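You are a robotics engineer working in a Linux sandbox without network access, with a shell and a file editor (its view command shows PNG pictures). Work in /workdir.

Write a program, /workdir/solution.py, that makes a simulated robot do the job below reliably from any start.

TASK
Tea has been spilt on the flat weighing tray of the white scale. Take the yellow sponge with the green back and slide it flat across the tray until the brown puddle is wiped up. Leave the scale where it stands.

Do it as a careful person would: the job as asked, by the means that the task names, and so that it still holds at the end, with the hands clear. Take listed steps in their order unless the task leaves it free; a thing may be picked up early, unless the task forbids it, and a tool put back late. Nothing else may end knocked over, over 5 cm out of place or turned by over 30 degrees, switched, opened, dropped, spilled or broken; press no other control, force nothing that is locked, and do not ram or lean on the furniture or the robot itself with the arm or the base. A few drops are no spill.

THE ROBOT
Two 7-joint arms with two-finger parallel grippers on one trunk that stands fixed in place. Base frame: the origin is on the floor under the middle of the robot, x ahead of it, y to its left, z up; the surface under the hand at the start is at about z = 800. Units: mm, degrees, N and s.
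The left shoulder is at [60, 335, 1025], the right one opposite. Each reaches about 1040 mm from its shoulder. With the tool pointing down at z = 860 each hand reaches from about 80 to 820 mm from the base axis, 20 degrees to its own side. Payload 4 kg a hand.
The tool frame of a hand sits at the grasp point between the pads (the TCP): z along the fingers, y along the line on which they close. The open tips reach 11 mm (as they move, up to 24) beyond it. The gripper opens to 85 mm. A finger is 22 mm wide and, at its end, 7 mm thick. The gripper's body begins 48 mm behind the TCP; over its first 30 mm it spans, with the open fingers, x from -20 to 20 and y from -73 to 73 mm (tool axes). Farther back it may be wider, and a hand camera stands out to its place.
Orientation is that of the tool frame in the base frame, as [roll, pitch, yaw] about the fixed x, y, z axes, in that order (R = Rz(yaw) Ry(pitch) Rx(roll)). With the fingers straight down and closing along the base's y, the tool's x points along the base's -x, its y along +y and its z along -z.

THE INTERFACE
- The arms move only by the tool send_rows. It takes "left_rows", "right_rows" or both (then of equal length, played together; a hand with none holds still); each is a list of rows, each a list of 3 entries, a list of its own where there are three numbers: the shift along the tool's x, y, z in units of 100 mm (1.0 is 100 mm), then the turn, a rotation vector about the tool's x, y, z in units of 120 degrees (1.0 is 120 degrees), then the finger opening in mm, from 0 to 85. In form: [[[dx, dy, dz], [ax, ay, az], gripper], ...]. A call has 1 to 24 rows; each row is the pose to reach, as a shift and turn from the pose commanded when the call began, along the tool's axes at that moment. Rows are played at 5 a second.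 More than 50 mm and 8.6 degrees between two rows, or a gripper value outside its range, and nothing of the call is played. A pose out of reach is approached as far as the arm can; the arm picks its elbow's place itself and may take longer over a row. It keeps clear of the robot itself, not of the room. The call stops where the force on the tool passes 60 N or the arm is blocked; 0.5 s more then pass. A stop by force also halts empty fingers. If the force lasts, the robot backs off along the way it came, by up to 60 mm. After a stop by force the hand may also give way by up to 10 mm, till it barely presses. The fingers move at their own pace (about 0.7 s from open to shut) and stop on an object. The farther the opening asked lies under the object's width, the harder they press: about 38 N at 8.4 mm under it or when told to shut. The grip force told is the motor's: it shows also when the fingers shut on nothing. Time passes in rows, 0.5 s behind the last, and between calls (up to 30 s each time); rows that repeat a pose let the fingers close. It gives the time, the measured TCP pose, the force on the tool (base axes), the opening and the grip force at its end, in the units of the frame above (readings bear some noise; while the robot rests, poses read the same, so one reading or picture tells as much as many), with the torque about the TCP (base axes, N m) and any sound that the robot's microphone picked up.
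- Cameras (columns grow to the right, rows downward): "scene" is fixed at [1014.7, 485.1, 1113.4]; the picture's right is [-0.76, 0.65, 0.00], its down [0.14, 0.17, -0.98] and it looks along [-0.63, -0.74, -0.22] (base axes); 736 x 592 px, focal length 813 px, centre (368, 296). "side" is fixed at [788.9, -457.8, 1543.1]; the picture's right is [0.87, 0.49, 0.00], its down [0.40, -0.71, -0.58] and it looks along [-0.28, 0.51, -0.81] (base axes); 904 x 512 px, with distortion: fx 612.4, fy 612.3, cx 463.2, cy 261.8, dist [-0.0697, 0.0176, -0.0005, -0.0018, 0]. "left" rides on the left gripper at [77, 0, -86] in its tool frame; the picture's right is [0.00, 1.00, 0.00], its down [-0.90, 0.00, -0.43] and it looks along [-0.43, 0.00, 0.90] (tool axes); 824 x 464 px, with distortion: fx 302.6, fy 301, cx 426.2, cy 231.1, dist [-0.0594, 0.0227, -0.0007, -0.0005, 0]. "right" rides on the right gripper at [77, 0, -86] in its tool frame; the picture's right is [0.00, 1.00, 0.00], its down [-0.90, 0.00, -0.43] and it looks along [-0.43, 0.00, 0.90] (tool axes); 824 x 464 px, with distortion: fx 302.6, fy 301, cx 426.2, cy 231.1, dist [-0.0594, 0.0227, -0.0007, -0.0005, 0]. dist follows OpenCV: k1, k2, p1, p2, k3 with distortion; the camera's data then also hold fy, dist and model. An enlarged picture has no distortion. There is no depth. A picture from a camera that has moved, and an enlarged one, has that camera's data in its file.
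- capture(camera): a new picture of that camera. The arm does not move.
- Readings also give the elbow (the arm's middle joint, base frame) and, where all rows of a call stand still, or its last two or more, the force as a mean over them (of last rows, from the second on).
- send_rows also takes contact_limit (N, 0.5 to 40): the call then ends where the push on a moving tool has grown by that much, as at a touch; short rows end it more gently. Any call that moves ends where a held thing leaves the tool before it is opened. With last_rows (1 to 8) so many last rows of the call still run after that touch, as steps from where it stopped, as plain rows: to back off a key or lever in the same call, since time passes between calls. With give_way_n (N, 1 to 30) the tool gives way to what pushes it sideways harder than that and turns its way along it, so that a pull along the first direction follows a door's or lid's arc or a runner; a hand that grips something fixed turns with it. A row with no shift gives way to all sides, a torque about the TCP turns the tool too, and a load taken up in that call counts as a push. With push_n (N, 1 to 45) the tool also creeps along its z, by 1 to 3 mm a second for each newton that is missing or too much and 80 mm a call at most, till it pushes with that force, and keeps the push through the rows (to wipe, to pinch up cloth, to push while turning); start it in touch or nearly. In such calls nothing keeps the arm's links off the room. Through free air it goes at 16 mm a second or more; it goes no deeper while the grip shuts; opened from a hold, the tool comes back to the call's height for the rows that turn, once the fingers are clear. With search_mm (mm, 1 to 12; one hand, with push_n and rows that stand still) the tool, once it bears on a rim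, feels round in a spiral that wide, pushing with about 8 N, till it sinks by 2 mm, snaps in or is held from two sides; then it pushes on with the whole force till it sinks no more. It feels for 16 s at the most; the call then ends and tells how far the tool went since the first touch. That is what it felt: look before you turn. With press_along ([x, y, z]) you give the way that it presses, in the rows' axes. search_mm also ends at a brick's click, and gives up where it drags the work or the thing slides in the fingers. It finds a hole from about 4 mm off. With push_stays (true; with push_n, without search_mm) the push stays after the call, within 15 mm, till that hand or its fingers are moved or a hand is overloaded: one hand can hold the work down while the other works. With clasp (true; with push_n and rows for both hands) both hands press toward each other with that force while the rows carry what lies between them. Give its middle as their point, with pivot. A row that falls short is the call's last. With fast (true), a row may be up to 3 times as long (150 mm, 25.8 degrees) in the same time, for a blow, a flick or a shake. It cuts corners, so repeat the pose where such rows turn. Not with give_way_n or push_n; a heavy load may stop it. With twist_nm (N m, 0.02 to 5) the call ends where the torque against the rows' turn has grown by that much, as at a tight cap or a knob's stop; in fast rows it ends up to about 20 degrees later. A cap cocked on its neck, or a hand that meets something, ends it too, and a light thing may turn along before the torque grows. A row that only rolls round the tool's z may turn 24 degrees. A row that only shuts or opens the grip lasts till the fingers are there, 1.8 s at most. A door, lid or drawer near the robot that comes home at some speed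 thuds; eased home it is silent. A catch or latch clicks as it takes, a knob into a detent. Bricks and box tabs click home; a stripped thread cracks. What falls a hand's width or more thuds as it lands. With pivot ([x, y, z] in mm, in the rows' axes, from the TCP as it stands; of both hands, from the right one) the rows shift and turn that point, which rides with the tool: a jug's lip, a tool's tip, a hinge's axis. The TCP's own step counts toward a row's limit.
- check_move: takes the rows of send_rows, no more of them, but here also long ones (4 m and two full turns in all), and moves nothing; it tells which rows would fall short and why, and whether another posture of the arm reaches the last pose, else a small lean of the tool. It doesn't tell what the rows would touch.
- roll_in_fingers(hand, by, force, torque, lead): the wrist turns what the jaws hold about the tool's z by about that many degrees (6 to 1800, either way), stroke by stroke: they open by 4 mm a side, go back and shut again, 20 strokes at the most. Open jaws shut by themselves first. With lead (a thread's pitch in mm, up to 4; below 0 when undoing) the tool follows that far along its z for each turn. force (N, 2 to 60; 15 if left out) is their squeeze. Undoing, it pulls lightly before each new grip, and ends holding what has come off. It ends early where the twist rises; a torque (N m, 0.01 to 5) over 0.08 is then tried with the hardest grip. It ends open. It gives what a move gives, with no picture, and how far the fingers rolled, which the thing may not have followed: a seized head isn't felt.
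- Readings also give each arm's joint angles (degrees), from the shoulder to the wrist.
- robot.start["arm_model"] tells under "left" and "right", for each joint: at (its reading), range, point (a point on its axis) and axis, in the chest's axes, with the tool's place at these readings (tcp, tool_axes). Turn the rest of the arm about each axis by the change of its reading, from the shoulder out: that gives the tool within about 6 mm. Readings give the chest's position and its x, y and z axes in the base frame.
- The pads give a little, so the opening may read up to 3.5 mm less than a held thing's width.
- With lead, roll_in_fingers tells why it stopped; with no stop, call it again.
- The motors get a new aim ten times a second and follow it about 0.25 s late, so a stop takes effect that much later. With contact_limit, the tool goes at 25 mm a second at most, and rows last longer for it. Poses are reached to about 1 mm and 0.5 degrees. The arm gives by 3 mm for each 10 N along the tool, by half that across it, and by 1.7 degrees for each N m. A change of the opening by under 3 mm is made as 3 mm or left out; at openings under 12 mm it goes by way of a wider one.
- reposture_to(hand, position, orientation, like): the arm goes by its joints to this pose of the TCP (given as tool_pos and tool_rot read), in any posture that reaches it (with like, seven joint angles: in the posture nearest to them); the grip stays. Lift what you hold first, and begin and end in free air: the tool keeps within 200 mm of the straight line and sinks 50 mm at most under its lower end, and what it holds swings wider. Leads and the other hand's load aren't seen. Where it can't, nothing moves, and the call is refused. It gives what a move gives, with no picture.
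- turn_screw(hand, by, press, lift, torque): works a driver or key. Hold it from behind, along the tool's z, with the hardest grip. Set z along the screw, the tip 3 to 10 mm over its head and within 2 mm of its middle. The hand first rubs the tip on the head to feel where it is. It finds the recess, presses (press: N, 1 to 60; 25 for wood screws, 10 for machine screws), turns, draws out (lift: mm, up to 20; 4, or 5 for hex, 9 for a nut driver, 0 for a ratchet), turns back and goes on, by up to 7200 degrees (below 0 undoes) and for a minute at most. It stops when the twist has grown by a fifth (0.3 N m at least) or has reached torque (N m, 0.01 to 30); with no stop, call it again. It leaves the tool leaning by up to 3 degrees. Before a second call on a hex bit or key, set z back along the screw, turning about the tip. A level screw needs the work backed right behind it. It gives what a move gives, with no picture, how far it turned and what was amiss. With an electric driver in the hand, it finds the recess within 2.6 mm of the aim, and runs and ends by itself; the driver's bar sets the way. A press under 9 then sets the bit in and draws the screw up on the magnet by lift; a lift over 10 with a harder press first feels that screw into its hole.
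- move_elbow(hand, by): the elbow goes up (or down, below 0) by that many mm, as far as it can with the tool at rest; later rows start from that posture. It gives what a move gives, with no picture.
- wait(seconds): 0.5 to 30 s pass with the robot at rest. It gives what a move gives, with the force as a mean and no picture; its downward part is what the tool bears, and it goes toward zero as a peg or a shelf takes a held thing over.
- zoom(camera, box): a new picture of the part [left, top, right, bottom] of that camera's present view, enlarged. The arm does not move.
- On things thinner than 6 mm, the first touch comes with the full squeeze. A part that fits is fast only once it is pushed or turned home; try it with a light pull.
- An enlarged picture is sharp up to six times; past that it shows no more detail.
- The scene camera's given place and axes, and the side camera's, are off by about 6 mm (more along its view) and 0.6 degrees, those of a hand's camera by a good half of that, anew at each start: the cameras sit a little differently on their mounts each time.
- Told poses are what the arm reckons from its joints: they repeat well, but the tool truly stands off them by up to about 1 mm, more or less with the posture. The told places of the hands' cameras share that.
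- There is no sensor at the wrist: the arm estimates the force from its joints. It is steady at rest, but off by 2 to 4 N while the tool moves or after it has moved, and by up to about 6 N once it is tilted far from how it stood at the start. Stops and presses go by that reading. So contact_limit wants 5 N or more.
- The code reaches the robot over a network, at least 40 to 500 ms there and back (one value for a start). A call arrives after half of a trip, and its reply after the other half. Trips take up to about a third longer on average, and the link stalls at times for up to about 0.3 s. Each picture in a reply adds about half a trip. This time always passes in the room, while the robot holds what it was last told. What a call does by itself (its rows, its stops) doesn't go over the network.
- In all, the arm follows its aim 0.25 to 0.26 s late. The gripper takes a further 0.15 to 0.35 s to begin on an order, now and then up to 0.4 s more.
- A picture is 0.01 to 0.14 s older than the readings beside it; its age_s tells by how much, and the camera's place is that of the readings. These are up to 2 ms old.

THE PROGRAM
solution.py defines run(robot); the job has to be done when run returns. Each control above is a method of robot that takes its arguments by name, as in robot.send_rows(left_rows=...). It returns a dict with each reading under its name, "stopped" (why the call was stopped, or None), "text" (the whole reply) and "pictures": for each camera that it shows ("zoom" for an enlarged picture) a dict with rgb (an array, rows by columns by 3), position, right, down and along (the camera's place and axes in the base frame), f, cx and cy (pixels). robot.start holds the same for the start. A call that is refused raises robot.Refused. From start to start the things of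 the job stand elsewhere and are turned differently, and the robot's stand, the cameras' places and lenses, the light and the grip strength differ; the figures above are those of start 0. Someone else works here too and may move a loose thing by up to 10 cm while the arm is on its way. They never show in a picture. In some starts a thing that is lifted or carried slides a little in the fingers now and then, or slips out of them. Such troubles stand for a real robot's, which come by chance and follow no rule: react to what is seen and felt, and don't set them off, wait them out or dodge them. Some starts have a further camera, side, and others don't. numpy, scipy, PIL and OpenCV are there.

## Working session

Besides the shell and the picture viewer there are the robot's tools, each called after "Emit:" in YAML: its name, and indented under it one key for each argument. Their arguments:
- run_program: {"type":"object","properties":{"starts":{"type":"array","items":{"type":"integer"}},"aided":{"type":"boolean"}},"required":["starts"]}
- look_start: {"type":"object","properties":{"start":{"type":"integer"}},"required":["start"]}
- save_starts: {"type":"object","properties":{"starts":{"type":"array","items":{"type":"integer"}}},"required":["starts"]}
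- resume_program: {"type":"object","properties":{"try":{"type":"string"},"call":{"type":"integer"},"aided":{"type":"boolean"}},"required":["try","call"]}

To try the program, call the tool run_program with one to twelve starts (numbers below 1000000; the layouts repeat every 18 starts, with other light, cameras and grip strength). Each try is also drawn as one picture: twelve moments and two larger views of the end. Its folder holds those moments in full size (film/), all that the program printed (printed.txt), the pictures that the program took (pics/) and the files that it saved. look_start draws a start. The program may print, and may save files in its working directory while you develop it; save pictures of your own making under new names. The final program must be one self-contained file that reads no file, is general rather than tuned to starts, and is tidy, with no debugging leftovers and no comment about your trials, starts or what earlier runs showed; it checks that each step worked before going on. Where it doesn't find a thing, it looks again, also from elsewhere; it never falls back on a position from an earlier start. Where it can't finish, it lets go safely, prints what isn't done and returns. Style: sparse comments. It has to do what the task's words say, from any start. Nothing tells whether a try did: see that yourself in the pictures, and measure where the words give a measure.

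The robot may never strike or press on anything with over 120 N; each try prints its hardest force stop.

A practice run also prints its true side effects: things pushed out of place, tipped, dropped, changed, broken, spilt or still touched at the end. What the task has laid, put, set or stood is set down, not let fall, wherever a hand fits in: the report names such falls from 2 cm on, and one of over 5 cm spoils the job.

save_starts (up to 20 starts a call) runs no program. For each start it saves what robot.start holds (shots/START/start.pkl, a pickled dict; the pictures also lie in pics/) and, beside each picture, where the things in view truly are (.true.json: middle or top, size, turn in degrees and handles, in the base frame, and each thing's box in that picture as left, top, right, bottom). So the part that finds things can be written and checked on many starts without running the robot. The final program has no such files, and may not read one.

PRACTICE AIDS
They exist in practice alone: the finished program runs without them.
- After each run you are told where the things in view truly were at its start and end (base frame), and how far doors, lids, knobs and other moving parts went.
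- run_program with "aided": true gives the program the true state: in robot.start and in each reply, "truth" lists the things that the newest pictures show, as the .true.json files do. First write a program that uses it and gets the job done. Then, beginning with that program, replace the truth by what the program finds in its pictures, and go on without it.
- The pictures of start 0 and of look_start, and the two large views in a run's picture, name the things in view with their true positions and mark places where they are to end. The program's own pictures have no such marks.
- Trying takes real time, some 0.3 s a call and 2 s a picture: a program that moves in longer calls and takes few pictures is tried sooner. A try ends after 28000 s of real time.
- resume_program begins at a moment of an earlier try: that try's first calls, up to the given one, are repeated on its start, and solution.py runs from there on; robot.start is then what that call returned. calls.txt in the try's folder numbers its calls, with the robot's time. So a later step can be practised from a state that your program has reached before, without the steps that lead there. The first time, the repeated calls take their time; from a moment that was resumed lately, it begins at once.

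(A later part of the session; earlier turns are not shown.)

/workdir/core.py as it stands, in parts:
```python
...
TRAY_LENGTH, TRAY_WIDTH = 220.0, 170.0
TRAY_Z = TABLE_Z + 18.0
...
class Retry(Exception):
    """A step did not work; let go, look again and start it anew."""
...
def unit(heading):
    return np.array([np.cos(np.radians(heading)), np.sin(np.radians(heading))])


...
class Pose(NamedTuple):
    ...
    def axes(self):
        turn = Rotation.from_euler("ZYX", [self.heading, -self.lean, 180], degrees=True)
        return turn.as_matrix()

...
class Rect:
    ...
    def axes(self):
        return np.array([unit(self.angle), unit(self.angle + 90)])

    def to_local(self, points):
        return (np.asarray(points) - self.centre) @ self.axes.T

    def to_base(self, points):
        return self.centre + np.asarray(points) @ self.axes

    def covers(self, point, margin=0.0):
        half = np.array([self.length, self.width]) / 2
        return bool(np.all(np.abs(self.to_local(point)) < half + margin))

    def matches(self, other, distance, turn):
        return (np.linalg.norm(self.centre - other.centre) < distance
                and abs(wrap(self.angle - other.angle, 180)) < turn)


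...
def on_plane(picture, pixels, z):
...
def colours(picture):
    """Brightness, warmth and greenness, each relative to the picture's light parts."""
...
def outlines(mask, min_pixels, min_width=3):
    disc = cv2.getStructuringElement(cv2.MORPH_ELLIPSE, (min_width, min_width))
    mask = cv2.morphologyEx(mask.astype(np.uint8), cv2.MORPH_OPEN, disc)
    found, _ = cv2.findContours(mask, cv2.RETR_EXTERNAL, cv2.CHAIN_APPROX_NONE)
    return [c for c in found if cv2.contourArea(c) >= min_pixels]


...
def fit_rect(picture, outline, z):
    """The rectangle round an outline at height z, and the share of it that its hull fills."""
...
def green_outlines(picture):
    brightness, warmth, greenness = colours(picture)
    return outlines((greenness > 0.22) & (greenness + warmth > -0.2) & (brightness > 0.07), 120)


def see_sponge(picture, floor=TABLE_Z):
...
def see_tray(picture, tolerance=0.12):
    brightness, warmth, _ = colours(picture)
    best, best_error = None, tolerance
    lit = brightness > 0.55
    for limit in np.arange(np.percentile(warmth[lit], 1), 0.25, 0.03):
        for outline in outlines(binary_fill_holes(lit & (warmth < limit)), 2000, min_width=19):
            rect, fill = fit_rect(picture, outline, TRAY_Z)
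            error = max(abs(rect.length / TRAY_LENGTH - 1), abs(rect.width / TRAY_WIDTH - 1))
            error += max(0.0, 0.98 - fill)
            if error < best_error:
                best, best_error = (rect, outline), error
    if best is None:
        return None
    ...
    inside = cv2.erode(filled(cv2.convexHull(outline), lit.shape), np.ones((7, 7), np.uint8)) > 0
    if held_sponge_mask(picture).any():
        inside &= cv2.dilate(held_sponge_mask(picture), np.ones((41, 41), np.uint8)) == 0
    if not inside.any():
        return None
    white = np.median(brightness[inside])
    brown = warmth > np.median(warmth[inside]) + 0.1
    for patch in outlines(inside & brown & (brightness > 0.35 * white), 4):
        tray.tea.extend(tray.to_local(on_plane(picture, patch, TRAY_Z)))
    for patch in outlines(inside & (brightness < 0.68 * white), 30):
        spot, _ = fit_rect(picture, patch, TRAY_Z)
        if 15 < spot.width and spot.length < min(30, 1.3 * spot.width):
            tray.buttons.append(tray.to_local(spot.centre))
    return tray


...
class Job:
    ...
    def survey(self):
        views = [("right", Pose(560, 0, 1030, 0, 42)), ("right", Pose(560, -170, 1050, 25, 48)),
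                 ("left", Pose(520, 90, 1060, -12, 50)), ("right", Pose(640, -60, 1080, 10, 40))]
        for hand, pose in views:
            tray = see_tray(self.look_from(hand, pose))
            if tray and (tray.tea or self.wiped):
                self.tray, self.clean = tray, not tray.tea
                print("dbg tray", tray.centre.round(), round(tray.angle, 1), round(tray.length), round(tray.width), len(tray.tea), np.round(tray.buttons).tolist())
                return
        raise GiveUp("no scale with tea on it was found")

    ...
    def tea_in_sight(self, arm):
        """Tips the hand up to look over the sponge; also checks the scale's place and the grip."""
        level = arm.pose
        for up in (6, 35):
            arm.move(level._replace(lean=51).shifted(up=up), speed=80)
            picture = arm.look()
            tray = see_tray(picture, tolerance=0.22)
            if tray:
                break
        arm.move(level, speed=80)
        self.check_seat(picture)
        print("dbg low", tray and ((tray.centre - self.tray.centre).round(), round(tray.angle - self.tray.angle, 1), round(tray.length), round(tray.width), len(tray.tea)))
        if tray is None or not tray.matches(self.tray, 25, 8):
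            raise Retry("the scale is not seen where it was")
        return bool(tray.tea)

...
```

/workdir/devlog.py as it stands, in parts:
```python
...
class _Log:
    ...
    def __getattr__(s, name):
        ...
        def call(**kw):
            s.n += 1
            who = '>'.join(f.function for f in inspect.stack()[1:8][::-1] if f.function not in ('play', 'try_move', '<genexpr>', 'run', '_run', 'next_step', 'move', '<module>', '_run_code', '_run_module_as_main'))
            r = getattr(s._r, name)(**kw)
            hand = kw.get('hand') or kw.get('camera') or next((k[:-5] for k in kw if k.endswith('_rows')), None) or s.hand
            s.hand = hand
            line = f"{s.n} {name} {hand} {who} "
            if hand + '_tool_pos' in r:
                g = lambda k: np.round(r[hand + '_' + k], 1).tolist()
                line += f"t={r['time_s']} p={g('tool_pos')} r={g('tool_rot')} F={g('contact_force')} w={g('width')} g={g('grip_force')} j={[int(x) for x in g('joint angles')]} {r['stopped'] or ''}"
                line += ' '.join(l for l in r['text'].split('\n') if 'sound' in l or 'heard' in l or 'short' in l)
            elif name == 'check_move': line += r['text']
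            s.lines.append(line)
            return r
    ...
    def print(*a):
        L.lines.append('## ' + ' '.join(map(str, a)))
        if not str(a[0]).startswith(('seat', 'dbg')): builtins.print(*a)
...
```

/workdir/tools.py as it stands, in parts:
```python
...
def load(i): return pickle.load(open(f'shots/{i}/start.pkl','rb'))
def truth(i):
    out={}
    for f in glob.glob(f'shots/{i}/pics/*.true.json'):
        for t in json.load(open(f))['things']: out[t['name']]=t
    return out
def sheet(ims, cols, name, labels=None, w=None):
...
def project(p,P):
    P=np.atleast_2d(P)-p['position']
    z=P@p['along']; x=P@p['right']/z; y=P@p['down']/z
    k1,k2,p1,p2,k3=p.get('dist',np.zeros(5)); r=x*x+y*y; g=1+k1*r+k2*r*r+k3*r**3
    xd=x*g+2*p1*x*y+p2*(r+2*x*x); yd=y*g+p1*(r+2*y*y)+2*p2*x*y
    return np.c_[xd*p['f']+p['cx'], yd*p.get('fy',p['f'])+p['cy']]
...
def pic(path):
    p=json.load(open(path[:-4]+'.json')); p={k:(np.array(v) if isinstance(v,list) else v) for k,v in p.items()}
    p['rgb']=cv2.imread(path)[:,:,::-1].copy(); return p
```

View /workdir/runs/008_start216/film.png

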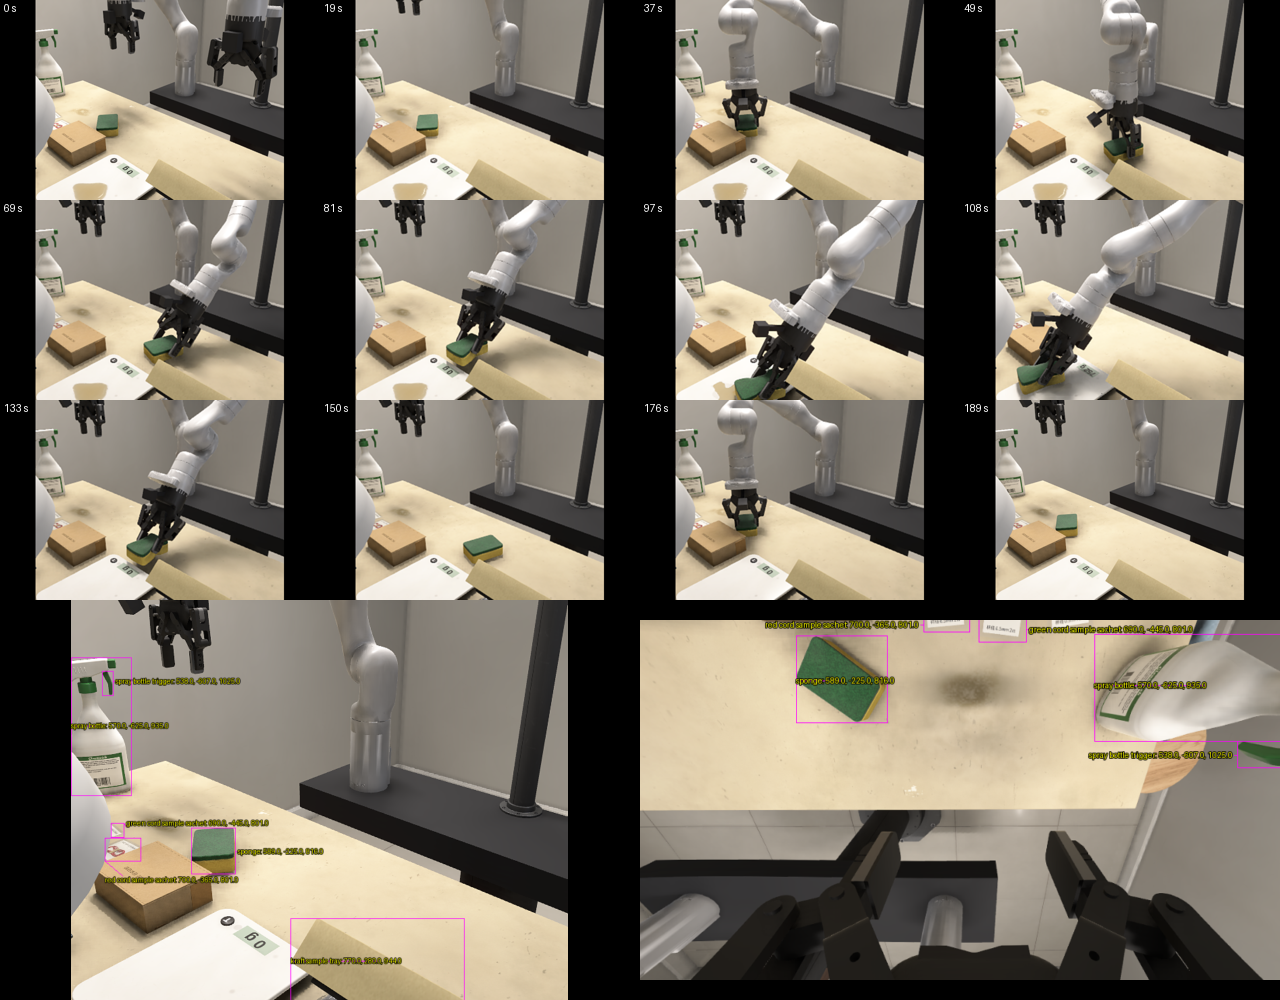

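```bash
cd /workdir && cat tools.py | head -60; cat runs/008_start216/calls.txt | head -14; cat runs/008_start227/log.txt | cut -c1-210 | sed -n 1,200p | grep -n "tea_in_sight" 
```

```text
import pickle, json, numpy as np, cv2, glob
def load(i): return pickle.load(open(f'shots/{i}/start.pkl','rb'))
def truth(i):
    out={}
    for f in glob.glob(f'shots/{i}/pics/*.true.json'):
        for t in json.load(open(f))['things']: out[t['name']]=t
    return out
def sheet(ims, cols, name, labels=None, w=None):
    w = w or max(i.shape[1] for i in ims)
    ims=[cv2.resize(i,(w,int(i.shape[0]*w/i.shape[1])),interpolation=cv2.INTER_AREA) for i in ims]
    h=max(i.shape[0] for i in ims)
    rows=(len(ims)+cols-1)//cols
    S=np.zeros((rows*h,cols*w,3),np.uint8)
    for k,i in enumerate(ims):
        i=i.copy()
        if labels: cv2.putText(i,str(labels[k]),(5,22),0,0.7,(255,0,0),2)
        S[(k//cols)*h:(k//cols)*h+i.shape[0],(k%cols)*w:(k%cols)*w+w]=i
    cv2.imwrite(name,S[:,:,::-1])
from scipy.spatial.transform import Rotation as Rot
def project(p,P):
    P=np.atleast_2d(P)-p['position']
    z=P@p['along']; x=P@p['right']/z; y=P@p['down']/z
    k1,k2,p1,p2,k3=p.get('dist',np.zeros(5)); r=x*x+y*y; g=1+k1*r+k2*r*r+k3*r**3
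    xd=x*g+2*p1*x*y+p2*(r+2*x*x); yd=y*g+p1*(r+2*y*y)+2*p2*x*y
    return np.c_[xd*p['f']+p['cx'], yd*p.get('fy',p['f'])+p['cy']]
def fk(m,q):
    R=np.eye(3); t=np.zeros(3); pts=[]
    for a,pt,q0,qq in zip(m['axis'],m['point'],m['at'],q):
        pts.append(R@np.array(pt)+t)
        r=Rot.from_rotvec(np.array(a)/np.linalg.norm(a)*np.radians(qq-q0)).as_matrix()
        t=R@(np.array(pt)-r@np.array(pt))+t; R=R@r
    return R@np.array(m['tcp'])+t+[0,0,1024.8], R@np.array(m['tool_axes']).T, np.array(pts)+[0,0,1024.8]
def toolR(h,tilt):
    h,t=np.radians([h,tilt]); d=np.array([np.cos(h),np.sin(h),0]); u=np.array([0,0,1.])
    z=d*np.sin(t)-u*np.cos(t); x=d*np.cos(t)+u*np.sin(t)
    return np.c_[x,np.cross(z,x),z]
ALL=list(range(18))+list(range(100,120))
def pic(path):
    p=json.load(open(path[:-4]+'.json')); p={k:(np.array(v) if isinstance(v,list) else v) for k,v in p.items()}
    p['rgb']=cv2.imread(path)[:,:,::-1].copy(); return p
1 1.7 s send_rows
2 9.7 s reposture_to
3 11.4 s send_rows
4 19.5 s reposture_to
5 20.6 s send_rows
6 23.6 s send_rows
7 23.8 s capture
8 24.6 s capture
9 25.0 s check_move
10 27.8 s send_rows
11 29.3 s send_rows
12 29.5 s capture
13 30.8 s send_rows
14 31.0 s capture
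55:49 send_rows left wipe>tea_in_sight t=87.8 p=[566.1, 8.1, 870.1] r=[-179.6, -50.8, -0.2] F=[1.1, 1.2, -0.6] w=46.8 g=4.8 j=[52, 40, 3, 112, 103, 36, -145] 
56:50 capture left wipe>tea_in_sight>look 
57:51 send_rows left wipe>tea_in_sight t=89.9 p=[566.1, 8.7, 864.0] r=[-179.8, -40.0, -0.4] F=[-0.4, 0.7, 0.5] w=46.8 g=5.1 j=[45, 38, 0, 105, 79, 28, -116] 
88:80 send_rows left wipe>tea_in_sight t=139.0 p=[566.5, 9.2, 869.6] r=[-179.5, -51.2, -0.3] F=[0.4, -0.8, 2.7] w=46.8 g=4.7 j=[52, 40, 3, 112, 104, 36, -145] 
89:81 capture left wipe>tea_in_sight>look 
90:82 send_rows left wipe>tea_in_sight t=140.9 p=[565.7, 8.4, 863.4] r=[-179.9, -40.2, -0.1] F=[1.8, 0.4, 2.6] w=46.8 g=4.8 j=[46, 38, 0, 106, 79, 27, -116] 
```

```bash
cd /workdir && cat > endsheet.py <<'EOF'
import sys,glob,json,numpy as np,cv2
from tools import *
import core
ims=[];labs=[]
for d in sorted(sum((glob.glob(a) for a in sys.argv[2:]),[]),key=lambda d:int(d.split('start')[1])):
    found=[]
    for f in sorted(glob.glob(d+'/pics/*.png')):
        if f.split('/')[-1].startswith('000'): continue
        p=pic(f)
        if p['position'][2]<1080 or p['along'][2]<-0.985: continue
        t=core.see_tray(p)
        if t: found.append((p,t))
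    row=[]
    for p,t in (found[0],found[-1]):
        u,v=np.meshgrid(np.linspace(-100,100,200),np.linspace(125,-125,250))
        ax=t.axes if t.axes[0,0]>0 else -t.axes
        P=t.centre+np.c_[v.ravel(),-u.ravel()]@ax
        px=project(p,np.c_[P,np.full(len(P),818.)]).astype(np.float32).reshape(250,200,2)
        row.append(cv2.remap(p['rgb'],px[...,0],px[...,1],cv2.INTER_LINEAR))
    ims.append(np.hstack(row+[np.zeros((250,8,3),np.uint8)]));labs.append(d.split('start')[1])
sheet(ims,4,sys.argv[1],labs)
EOF
python3 endsheet.py viz/end_008.png 'runs/007_*' 'runs/008_*'
```

```text
(no output)
```

View /workdir/viz/end_008.png

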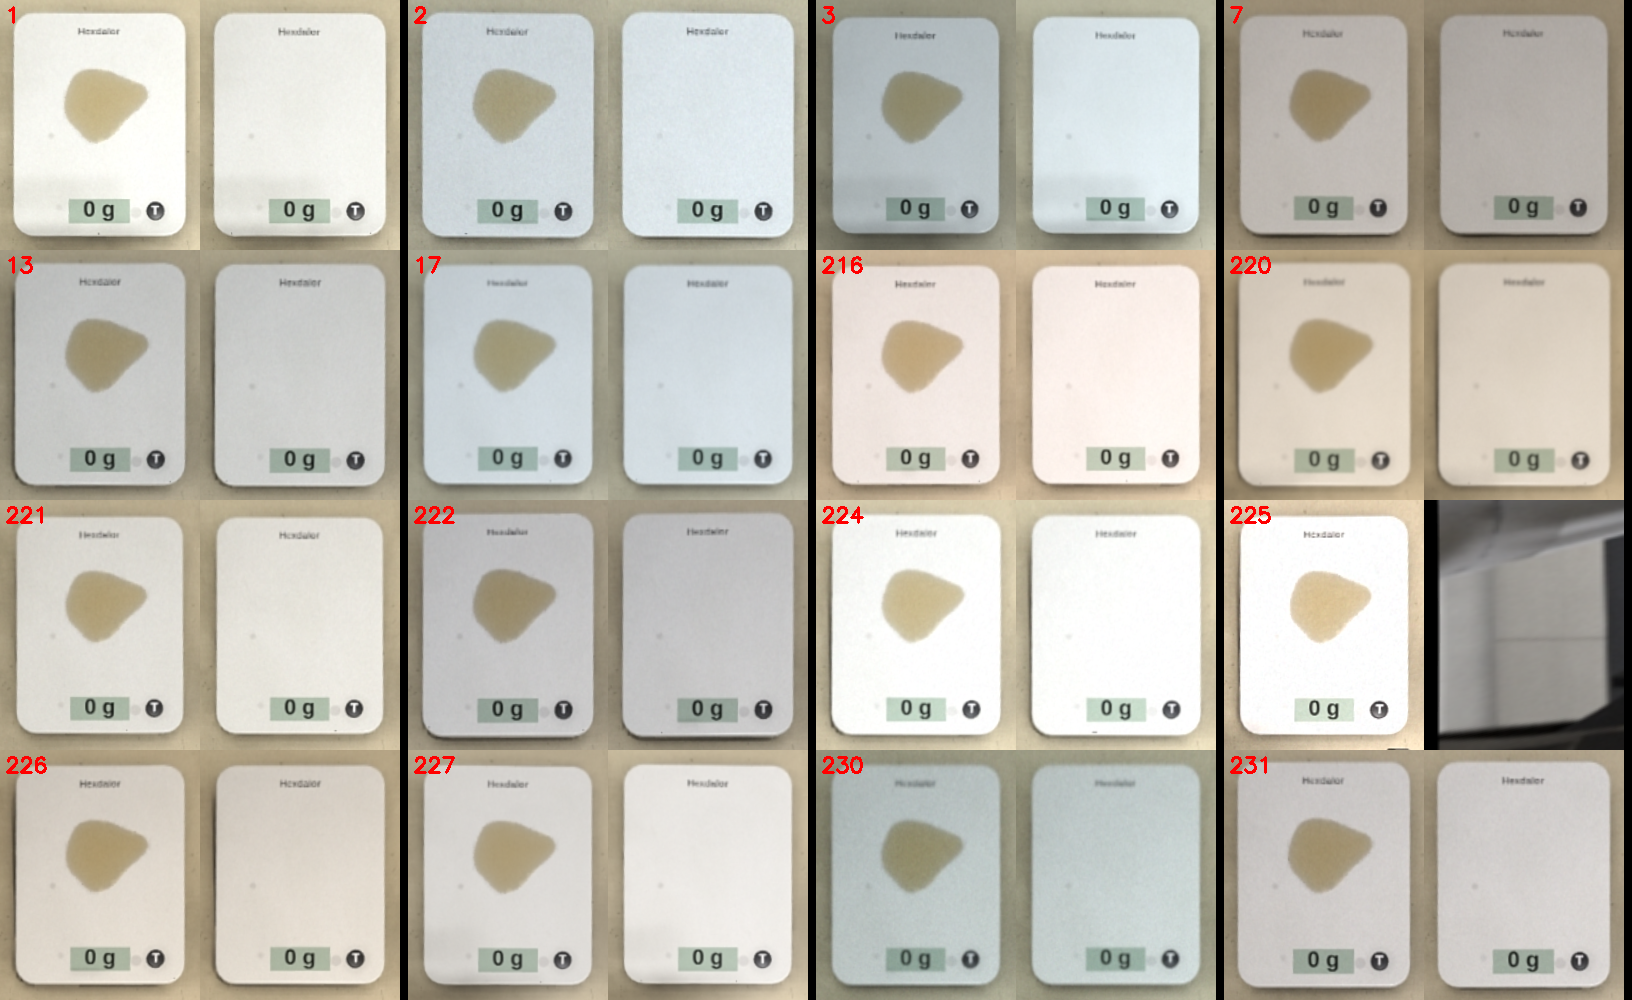

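```bash
cd /workdir && cat > /tmp/a.py <<'EOF'
import sys; sys.path.insert(0,'/workdir')
from tools import *
import core
ims=[];labs=[]
fs=sorted(glob.glob('runs/008_start225/pics/*.png'))[-3:]
fs+= [f for f in sorted(glob.glob('runs/008_start227/pics/*_left.png')) if abs(pic(f)['along'][2]+0.9)<0.03 and pic(f)['position'][2]<1010][:2]
for f in fs:
    p=pic(f); t=core.see_tray(p,0.22); im=p['rgb'].copy()
    if t:
        c=t.to_base(np.array([[1,1],[1,-1],[-1,-1],[-1,1]])*[t.length/2,t.width/2])
        cv2.polylines(im,[project(p,np.c_[c,[818]*4]).astype(np.int32)],True,(255,0,0),1)
    print(f,p['position'].round(),p['along'].round(2),t and (t.centre.round(),round(t.angle,1),round(t.length),round(t.width),len(t.tea),len(t.buttons)))
    ims.append(im);labs.append(f[9:17]+f.split('/')[-1])
sheet(ims,2,'viz/chk1.png',labs,w=700)
EOF
python3 /tmp/a.py
```

```text
runs/008_start225/pics/132_right.png [5.610e+02 1.000e+00 1.145e+03] [ 0.28  0.   -0.96] (array([732., -51.]), -0.1, 221, 170, 0, 1)
runs/008_start225/pics/133_right.png [5.610e+02 1.000e+00 1.145e+03] [ 0.28  0.   -0.96] (array([731., -51.]), -0.0, 219, 170, 0, 1)
runs/008_start225/pics/134_left.png [ 576.  400. 1166.] [-0.43  0.   -0.9 ] (array([-58., 190.]), 88.8, 214, 167, 0, 0)
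runs/008_start227/pics/020_left.png [432.  40. 967.] [-0.4  -0.14 -0.9 ] None
runs/008_start227/pics/024_left.png [451.  45. 912.] [-0.4  -0.14 -0.9 ] None
```

View /workdir/viz/chk1.png

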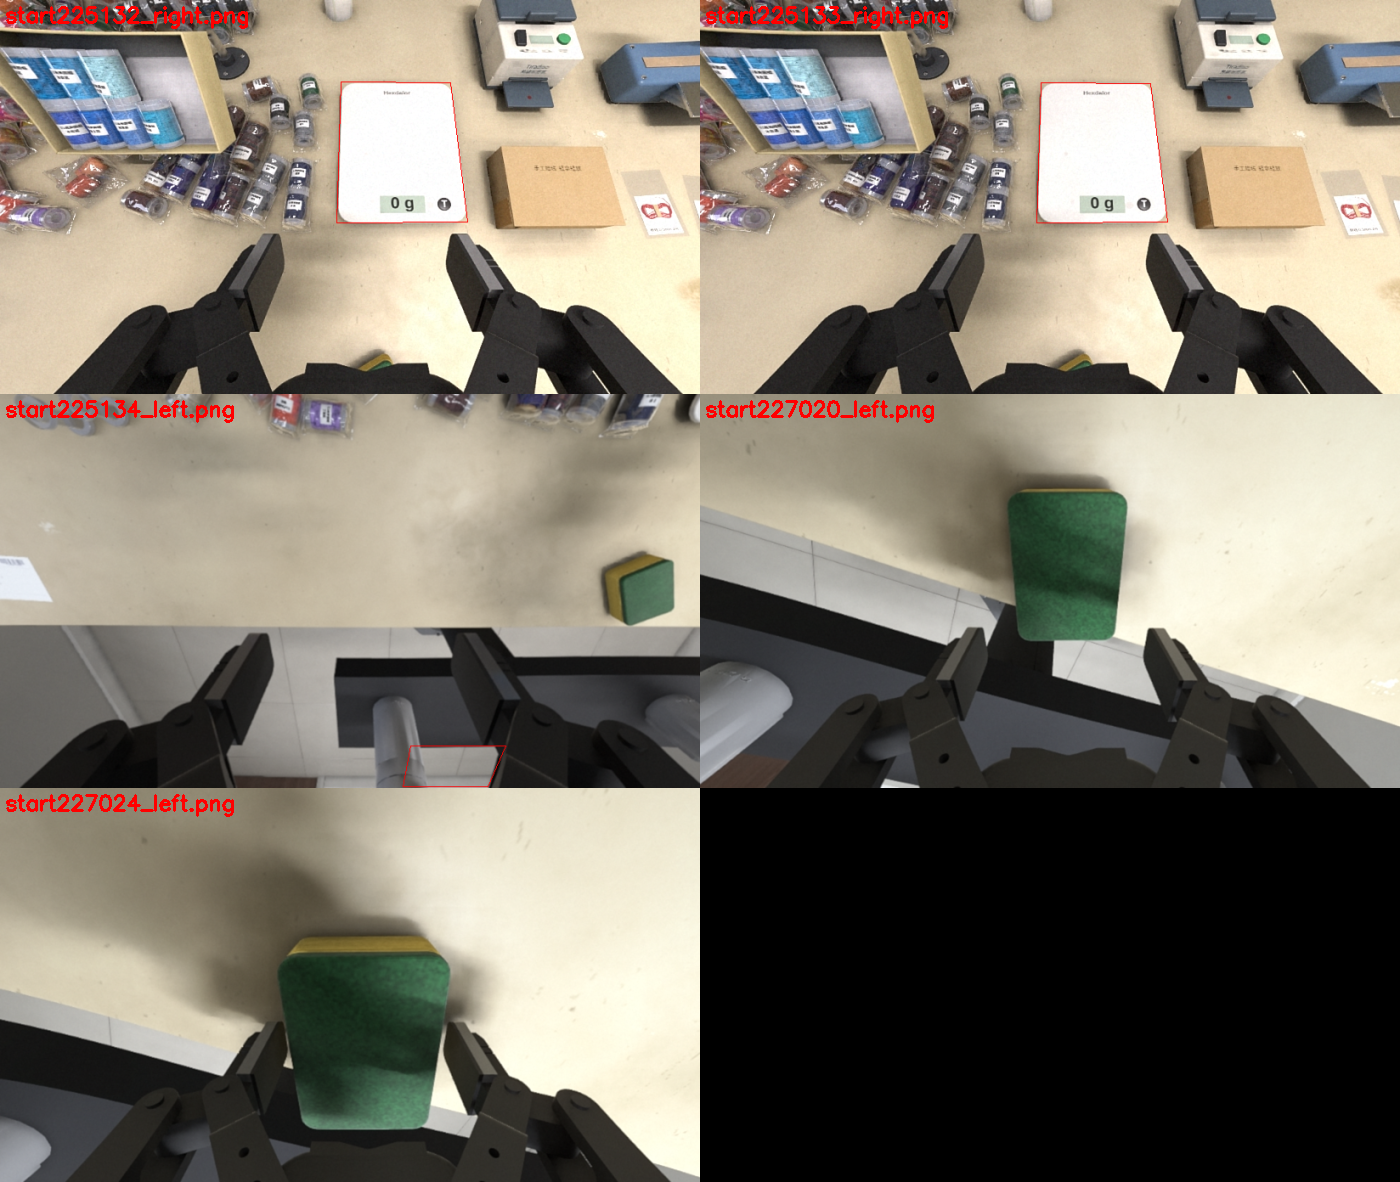

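```bash
cd /workdir && cat > /tmp/a.py <<'EOF'
import sys; sys.path.insert(0,'/workdir')
from tools import *
import core
ims=[];labs=[]
fs=[]
for s in (227,231):
  for f in sorted(glob.glob(f'runs/008_start{s}/pics/*t.png')):
    p=pic(f)
    if p['along'][0]>0.35 and p['position'][2]<1040: fs.append(f)
for f in fs:
    p=pic(f); t=core.see_tray(p,0.22); im=p['rgb'].copy()
    if t:
        c=t.to_base(np.array([[1,1],[1,-1],[-1,-1],[-1,1]])*[t.length/2,t.width/2])
        cv2.polylines(im,[project(p,np.c_[c,[818]*4]).astype(np.int32)],True,(255,0,0),1)
    print(f,p['position'].round(),p['along'].round(2),t and (t.centre.round(),round(t.angle,1),round(t.length),round(t.width),len(t.tea),len(t.buttons)))
    ims.append(im);labs.append(f[9:17]+f.split('/')[-1])
sheet(ims,2,'viz/chk2.png',labs,w=600)
EOF
python3 /tmp/a.py
```

```text
runs/008_start227/pics/063_left.png [547.   8. 984.] [ 0.43  0.01 -0.9 ] (array([714.,  -2.]), -0.2, 230, 163, 256, 0)
runs/008_start227/pics/102_left.png [547.   8. 982.] [ 0.43  0.01 -0.9 ] (array([725.,  -2.]), -0.2, 216, 166, 0, 0)
runs/008_start231/pics/057_left.png [605.  44. 982.] [ 0.43 -0.   -0.9 ] (array([780.,  51.]), 0.3, 219, 166, 263, 0)
runs/008_start231/pics/097_left.png [604.  45. 982.] [ 0.43 -0.   -0.9 ] (array([780.,  52.]), -0.1, 219, 166, 0, 0)
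```

View /workdir/viz/chk2.png

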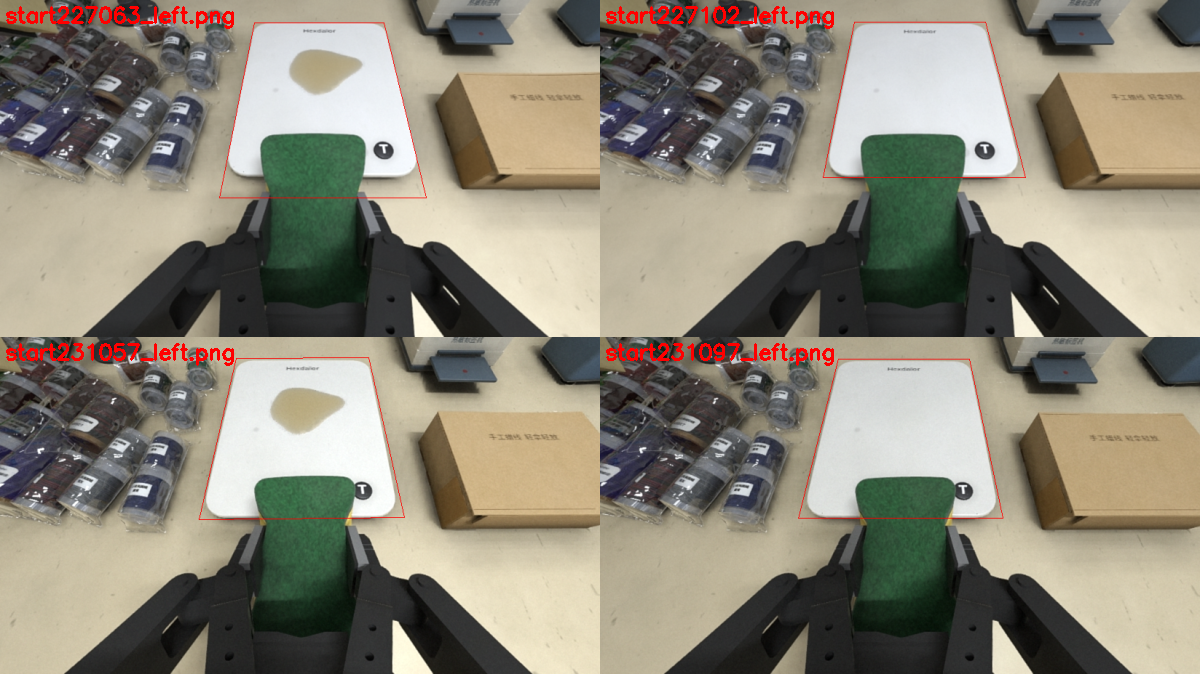

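```bash
cd /workdir && cp core.py core_v1.py && python3 - <<'EOF'
s=open('core.py').read()
s=s.replace('''    brightness, warmth, _ = colours(picture)
    best, best_error = None, tolerance
    lit = brightness > 0.55
''','''    brightness, warmth, greenness = colours(picture)
    best, best_error = None, tolerance
    lit = (brightness > 0.55) & (greenness < 0.3)
''')
s=s.replace('''            if tray and (tray.tea or self.wiped):''','''            if tray and (tray.tea or self.wiped and tray.matches(self.tray, 150, 45)):''')
s=s.replace('''            tray = see_tray(picture, tolerance=0.22)
            if tray:
                break
''','''            tray = see_tray(picture, tolerance=0.22)
            in_place = tray and tray.matches(self.tray, 25, 8)
            if in_place:
                break
''')
s=s.replace('''        if tray is None or not tray.matches(self.tray, 25, 8):
            raise Retry("the scale is not seen where it was")''','''        if not in_place:
            raise Retry("the scale is not seen where it was")''')
open('core.py','w').write(s)
EOF
cat > /tmp/b.py <<'EOF'
import sys; sys.path.insert(0,'/workdir')
from tools import *
import core, core_v1
from multiprocessing import Pool
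def one(f):
    p=pic(f)
    if p['along'][0]<0.2 or p['along'][2]>-0.85: return None
    low=p['position'][2]<1040
    if low and p['along'][0]<0.38: return None
    if not low and abs(p['position'][0]-561)>4: return None
    a=core_v1.see_tray(p,0.22 if low else .12); b=core.see_tray(p,0.22 if low else .12)
    d=lambda t: t and (t.centre.round().tolist(),round(t.length),round(t.width),len(t.tea),len(t.buttons))
    return f,low,d(a),d(b)
fs=sorted(glob.glob('runs/00[678]_*/pics/*t.png'))
with Pool(4) as P: R=[r for r in P.map(one,fs) if r]
print(len(R))
for f,low,a,b in R:
    if not a or not b or abs(np.subtract(a[0],b[0])).max()>1 or abs(a[1]-b[1])>2 or bool(a[3])!=bool(b[3]) or a[4]!=b[4]: print(f,low,a,b)
EOF
python3 /tmp/b.py; python3 - <<'EOF'
import sys; sys.path.insert(0,'/workdir')
import os; os.chdir('/workdir')
from tools import *
for i in range(100,120):
    s=load(i); t=truth(i)
    print(i,i%18,s['left_tool_pos'],t['sponge']['middle'] if 'sponge' in t else None, t.get('sponge',{}).get('turn'))
EOF
```

```text
149
runs/006_start12/pics/032_right.png True ([823.0, -51.0], 238, 172, 281, 1) ([830.0, -51.0], 224, 173, 241, 1)
runs/006_start12/pics/034_right.png True ([824.0, -51.0], 234, 172, 219, 1) ([828.0, -51.0], 227, 172, 219, 1)
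runs/006_start12/pics/067_right.png True ([824.0, -51.0], 237, 172, 280, 1) ([831.0, -51.0], 225, 173, 240, 1)
runs/006_start12/pics/069_right.png True ([823.0, -49.0], 238, 175, 219, 1) ([829.0, -50.0], 228, 172, 219, 1)
runs/006_start12/pics/101_right.png True ([823.0, -51.0], 235, 171, 277, 1) ([830.0, -51.0], 225, 173, 240, 1)
runs/006_start12/pics/197_right.png False ([831.0, -49.0], 219, 169, 0, 1) ([831.0, -49.0], 222, 170, 0, 1)
runs/006_start16/pics/009_right.png False ([725.0, 1.0], 218, 169, 151, 1) ([725.0, 1.0], 221, 170, 151, 1)
runs/006_start16/pics/145_right.png False ([725.0, 1.0], 218, 170, 0, 1) ([724.0, 1.0], 221, 170, 0, 1)
runs/007_start13/pics/031_right.png True ([782.0, -51.0], 225, 170, 230, 0) ([784.0, -51.0], 224, 171, 230, 0)
runs/007_start2/pics/040_right.png False ([785.0, 55.0], 219, 168, 150, 1) ([785.0, 55.0], 223, 170, 150, 1)
runs/007_start2/pics/112_right.png False ([785.0, 56.0], 219, 168, 0, 1) ([785.0, 55.0], 222, 170, 0, 1)
runs/007_start2/pics/141_right.png False ([786.0, 56.0], 220, 168, 0, 1) ([786.0, 56.0], 223, 170, 0, 1)
runs/008_start220/pics/033_left.png True ([733.0, -49.0], 229, 172, 232, 0) ([735.0, -48.0], 227, 173, 232, 0)
runs/008_start225/pics/057_right.png True ([728.0, -51.0], 224, 169, 228, 0) ([731.0, -51.0], 221, 169, 228, 0)
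runs/008_start227/pics/063_left.png True ([714.0, -2.0], 230, 163, 256, 0) ([724.0, -2.0], 214, 165, 218, 0)
runs/008_start227/pics/102_left.png True ([725.0, -2.0], 216, 166, 0, 0) ([725.0, -5.0], 217, 172, 212, 0)
runs/008_start227/pics/115_right.png False ([729.0, 10.0], 219, 169, 0, 1) ([730.0, 10.0], 222, 170, 0, 1)
runs/008_start231/pics/035_right.png False ([787.0, 43.0], 223, 171, 150, 1) ([786.0, 43.0], 220, 168, 150, 1)
runs/008_start231/pics/097_left.png True ([780.0, 52.0], 219, 166, 0, 0) ([780.0, 51.0], 220, 167, 98, 0)
runs/008_start231/pics/137_right.png False ([787.0, 43.0], 224, 171, 0, 1) ([786.0, 43.0], 221, 167, 0, 1)Traceback (most recent call last):
  File "<stdin>", line 6, in <module>
KeyError: 'middle'
```

```bash
cd /workdir && cat > /tmp/c.py <<'EOF'
import sys; sys.path.insert(0,'/workdir')
from tools import *
import core
from core import *
for f in ['runs/008_start227/pics/102_left.png','runs/008_start231/pics/097_left.png','runs/008_start231/pics/137_right.png']:
    p=pic(f); t=see_tray(p,.22); 
    if t.tea: print(f,np.min(t.tea,0),np.max(t.tea,0))
    brightness, warmth, g = colours(p); lit=(brightness>.55)&(g<.3)
    for limit in np.arange(np.percentile(warmth[lit], 1), 0.25, 0.03):
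        for outline in outlines(binary_fill_holes(lit & (warmth < limit)), 2000, min_width=19):
            rect, fill = fit_rect(p, outline, TRAY_Z)
            error = max(abs(rect.length / TRAY_LENGTH - 1), abs(rect.width / TRAY_WIDTH - 1))+max(0.0, 0.98 - fill)
            if error<.3: print('  ',round(limit,2),rect.centre.round(),round(rect.length),round(rect.width),round(fill,3),round(error,3), round(cv2.contourArea(outline)/cv2.contourArea(cv2.convexHull(outline)),3))
EOF
python3 /tmp/c.py; python3 -c "
from tools import *
print(truth(100)['sponge'])"
```

```text
runs/008_start227/pics/102_left.png [-89.41174188 -83.48961985] [  2.5434621  -78.05986913]
   -0.19 [723.  -2.] 203 158 0.945 0.112 0.851
   -0.16 [723.  -2.] 208 161 0.984 0.056 0.824
   -0.13 [723.  -2.] 209 162 0.986 0.05 0.826
   -0.1 [724.  -2.] 211 163 0.985 0.042 0.825
   -0.07 [724.  -2.] 213 164 0.983 0.038 0.823
   -0.04 [724.  -2.] 214 165 0.985 0.032 0.826
   -0.01 [725.  -5.] 217 172 0.962 0.032 0.817
runs/008_start231/pics/097_left.png [-83.52175102 -81.50245912] [-44.79459811 -79.00982764]
   -0.19 [778.  52.] 207 158 0.981 0.069 0.818
   -0.16 [779.  52.] 210 160 0.988 0.057 0.834
   -0.13 [779.  52.] 212 161 0.986 0.05 0.833
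   -0.1 [779.  52.] 213 163 0.983 0.044 0.833
   -0.07 [780.  52.] 214 163 0.985 0.04 0.835
   -0.04 [780.  52.] 216 165 0.982 0.032 0.834
   -0.01 [780.  51.] 220 167 0.974 0.022 0.829
   0.02 [ 859. -189.] 202 172 0.797 0.265 0.59
   -0.19 [786.  43.] 221 167 0.978 0.017 0.977
   -0.16 [787.  43.] 224 171 0.986 0.018 0.992
   -0.13 [787.  43.] 227 173 0.984 0.03 0.989
   -0.1 [787.  43.] 227 174 0.986 0.033 0.993
   -0.07 [787.  43.] 230 175 0.984 0.043 0.988
   -0.04 [787.  43.] 230 177 0.985 0.046 0.993
   -0.01 [787.  42.] 234 180 0.977 0.067 0.986
{'name': 'sponge', 'centre': [424.0, 77.0, 816.0], 'corners': [[472.0, 53.0, 829.0], [465.0, 113.0, 817.0], [376.0, 101.0, 803.0], [384.0, 41.0, 817.0]], 'top_z': 832.0, 'box': [140, 54, 270, 180]}
```

```bash
cd /workdir && python3 - <<'EOF'
s=open('core.py').read()
s=s.replace('''        tray.tea.extend(tray.to_local(on_plane(picture, patch, TRAY_Z)))
''','''        tray.tea.extend(tray.to_local(point) for point in on_plane(picture, patch, TRAY_Z)
                        if tray.covers(point, margin=-12))
''')
open('core.py','w').write(s)
EOF
python3 /tmp/b.py | grep -v "006_" ; python3 - <<'EOF'
import os,sys; os.chdir('/workdir'); sys.path.insert(0,'.')
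from tools import *
for i in range(100,120):
    s=load(i); t=truth(i)
    c=np.array(t['sponge']['corners']); 
    print(i,i%18,np.round(s['left_tool_pos'],1).tolist(),t['sponge']['centre'], t.get('bench scale',{}).get('centre'))
EOF
```

```text
149
runs/007_start13/pics/031_right.png True ([782.0, -51.0], 225, 170, 230, 0) ([784.0, -51.0], 224, 171, 230, 0)
runs/007_start2/pics/040_right.png False ([785.0, 55.0], 219, 168, 150, 1) ([785.0, 55.0], 223, 170, 150, 1)
runs/007_start2/pics/112_right.png False ([785.0, 56.0], 219, 168, 0, 1) ([785.0, 55.0], 222, 170, 0, 1)
runs/007_start2/pics/141_right.png False ([786.0, 56.0], 220, 168, 0, 1) ([786.0, 56.0], 223, 170, 0, 1)
runs/008_start220/pics/033_left.png True ([733.0, -49.0], 229, 172, 232, 0) ([735.0, -48.0], 227, 173, 232, 0)
runs/008_start225/pics/057_right.png True ([728.0, -51.0], 224, 169, 228, 0) ([731.0, -51.0], 221, 169, 228, 0)
runs/008_start227/pics/063_left.png True ([714.0, -2.0], 230, 163, 256, 0) ([724.0, -2.0], 214, 165, 218, 0)
runs/008_start227/pics/102_left.png True ([725.0, -2.0], 216, 166, 0, 0) ([725.0, -5.0], 217, 172, 0, 0)
runs/008_start227/pics/115_right.png False ([729.0, 10.0], 219, 169, 0, 1) ([730.0, 10.0], 222, 170, 0, 1)
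runs/008_start231/pics/035_right.png False ([787.0, 43.0], 223, 171, 150, 1) ([786.0, 43.0], 220, 168, 150, 1)
runs/008_start231/pics/137_right.png False ([787.0, 43.0], 224, 171, 0, 1) ([786.0, 43.0], 221, 167, 0, 1)
100 10 [474.1, 265.1, 1020.2] [424.0, 77.0, 816.0] None
101 11 [491.2, 233.2, 1026.1] [380.0, 21.0, 816.0] None
102 12 [434.8, 148.6, 1066.8] [584.0, 76.0, 816.0] None
103 13 [537.0, 86.0, 1016.8] [570.0, -193.0, 816.0] None
104 14 [522.4, 270.9, 1011.3] [509.0, -16.0, 816.0] None
105 15 [513.5, 177.7, 1044.2] [490.0, -68.0, 816.0] None
106 16 [529.9, 120.8, 1015.2] [382.0, -260.0, 816.0] [730.0, 0.0, 809.0]
107 17 [447.1, 106.2, 1036.8] [421.0, -108.0, 816.0] None
108 0 [516.9, 166.3, 1014.8] [588.0, -222.0, 816.0] None
109 1 [458.9, 290.4, 1069.2] [453.0, 196.0, 816.0] None
110 2 [485.6, 243.7, 1040.3] [430.0, 31.0, 816.0] None
111 3 [505.2, 199.4, 1043.4] [439.0, -52.0, 816.0] None
112 4 [450.4, 93.6, 1087.2] [399.0, -73.0, 816.0] None
113 5 [445.6, 115.4, 1115.7] [565.0, -172.0, 816.0] None
114 6 [462.8, 283.8, 1037.5] [481.0, 255.0, 816.0] None
115 7 [454.9, 297.4, 1088.6] [536.0, 99.0, 816.0] None
116 8 [522.6, 149.4, 1021.4] [480.0, -71.0, 816.0] None
117 9 [447.1, 109.4, 1108.0] [407.0, -20.0, 816.0] None
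118 10 [485.7, 243.8, 1074.4] [424.0, 77.0, 816.0] None
119 11 [416.1, 197.0, 1084.8] [380.0, 21.0, 816.0] None
```

```bash
cd /workdir && cat > inject.py <<'EOF'


SCEN = {474.1: ('drop', 'relocate>put_down>carry', 1, .6, 0), 434.8: ('drop', 'wipe>carry', 1, .6, 0),
        537.0: ('drop', 'wipe', 1, .35, 0), 522.4: ('drop', 'wipe', 1, .55, 0), 529.9: ('drop', 'wipe', 1, 1, 25),
        458.9: ('drop', 'wipe', 4, .5, 40), 462.8: ('drop', 'wipe', 4, .5, 40), 454.9: ('slide', 'wipe>carry', 1, (8, 6, 8), 0),
        522.6: ('slide', 'wipe>carry', 1, (-6, 8, -10), 0), 505.2: ('drop', 'wipe', 1, .2, 0), 450.4: ('drop', 'wipe', 1, 1, 0)}
class _Inj:
    def __init__(s, r):
        s._r = r; s.start = r.start; s.Refused = r.Refused; s.k = 0
        s.sc = SCEN.get(round(r.start['left_tool_pos'][0], 1))
    def __getattr__(s, name): return getattr(s._r, name)
    def mv(s, hand, d, pitch, op, n):
        rot = s.last[hand + '_tool_rot']; A = Rotation.from_euler('xyz', rot, degrees=True).as_matrix()
        v = A.T @ np.array([*(d[0] * unit(rot[2])), d[1]]) / 100
        rows = [[(v * k / n).tolist(), [0, pitch / 120 * k / n, 0], op] for k in range(1, n + 1)]
        s.last = s._r.send_rows(**{hand + '_rows': rows}); return s.last
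    def send_rows(s, **kw):
        import inspect
        who = '>'.join(f.function for f in inspect.stack()[2:9][::-1] if f.function not in ('play', 'try_move', '<genexpr>', 'run', '_run', '_run2', 'next_step', 'move', '<module>', '_run_code', '_run_module_as_main'))
        if s.sc and who == s.sc[1]:
            s.k += 1
            if s.k == s.sc[2]:
                key = next(k for k in kw if k.endswith('_rows')); hand = key[:-5]
                print('INJECT', s.sc)
                if s.sc[0] == 'drop':
                    s.last = s._r.send_rows(**{key: kw[key][:max(1, round(len(kw[key]) * s.sc[3]))]})
                    s.mv(hand, (0, 0), 0, 80, 5)
                    if s.sc[4]: s.mv(hand, (0, s.sc[4]), 0, 80, 3)
                    r = dict(s.mv(hand, (0, 0), 0, 45, 5)); r['stopped'] = 'the held thing left the tool'
                    return r
                a, u, p = s.sc[3]
                s.mv(hand, (0, -35), 0, 45, 5); s.mv(hand, (0, 0), 0, 80, 5); s.mv(hand, (a, u), p, 80, 3)
                s.mv(hand, (0, 0), 0, 45, 6); s.mv(hand, (-a, 35 - u), -p, 45, 5)
        s.last = s._r.send_rows(**kw); return s.last
_run2 = run
def run(robot): _run2(_Inj(robot))
EOF
sed -i "s/'_run', 'next_step'/'_run', '_run2', 'next_step'/" devlog.py; cat core.py devlog.py inject.py > solution.py; python3 -c "import solution"
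```

```text
(no output)
```

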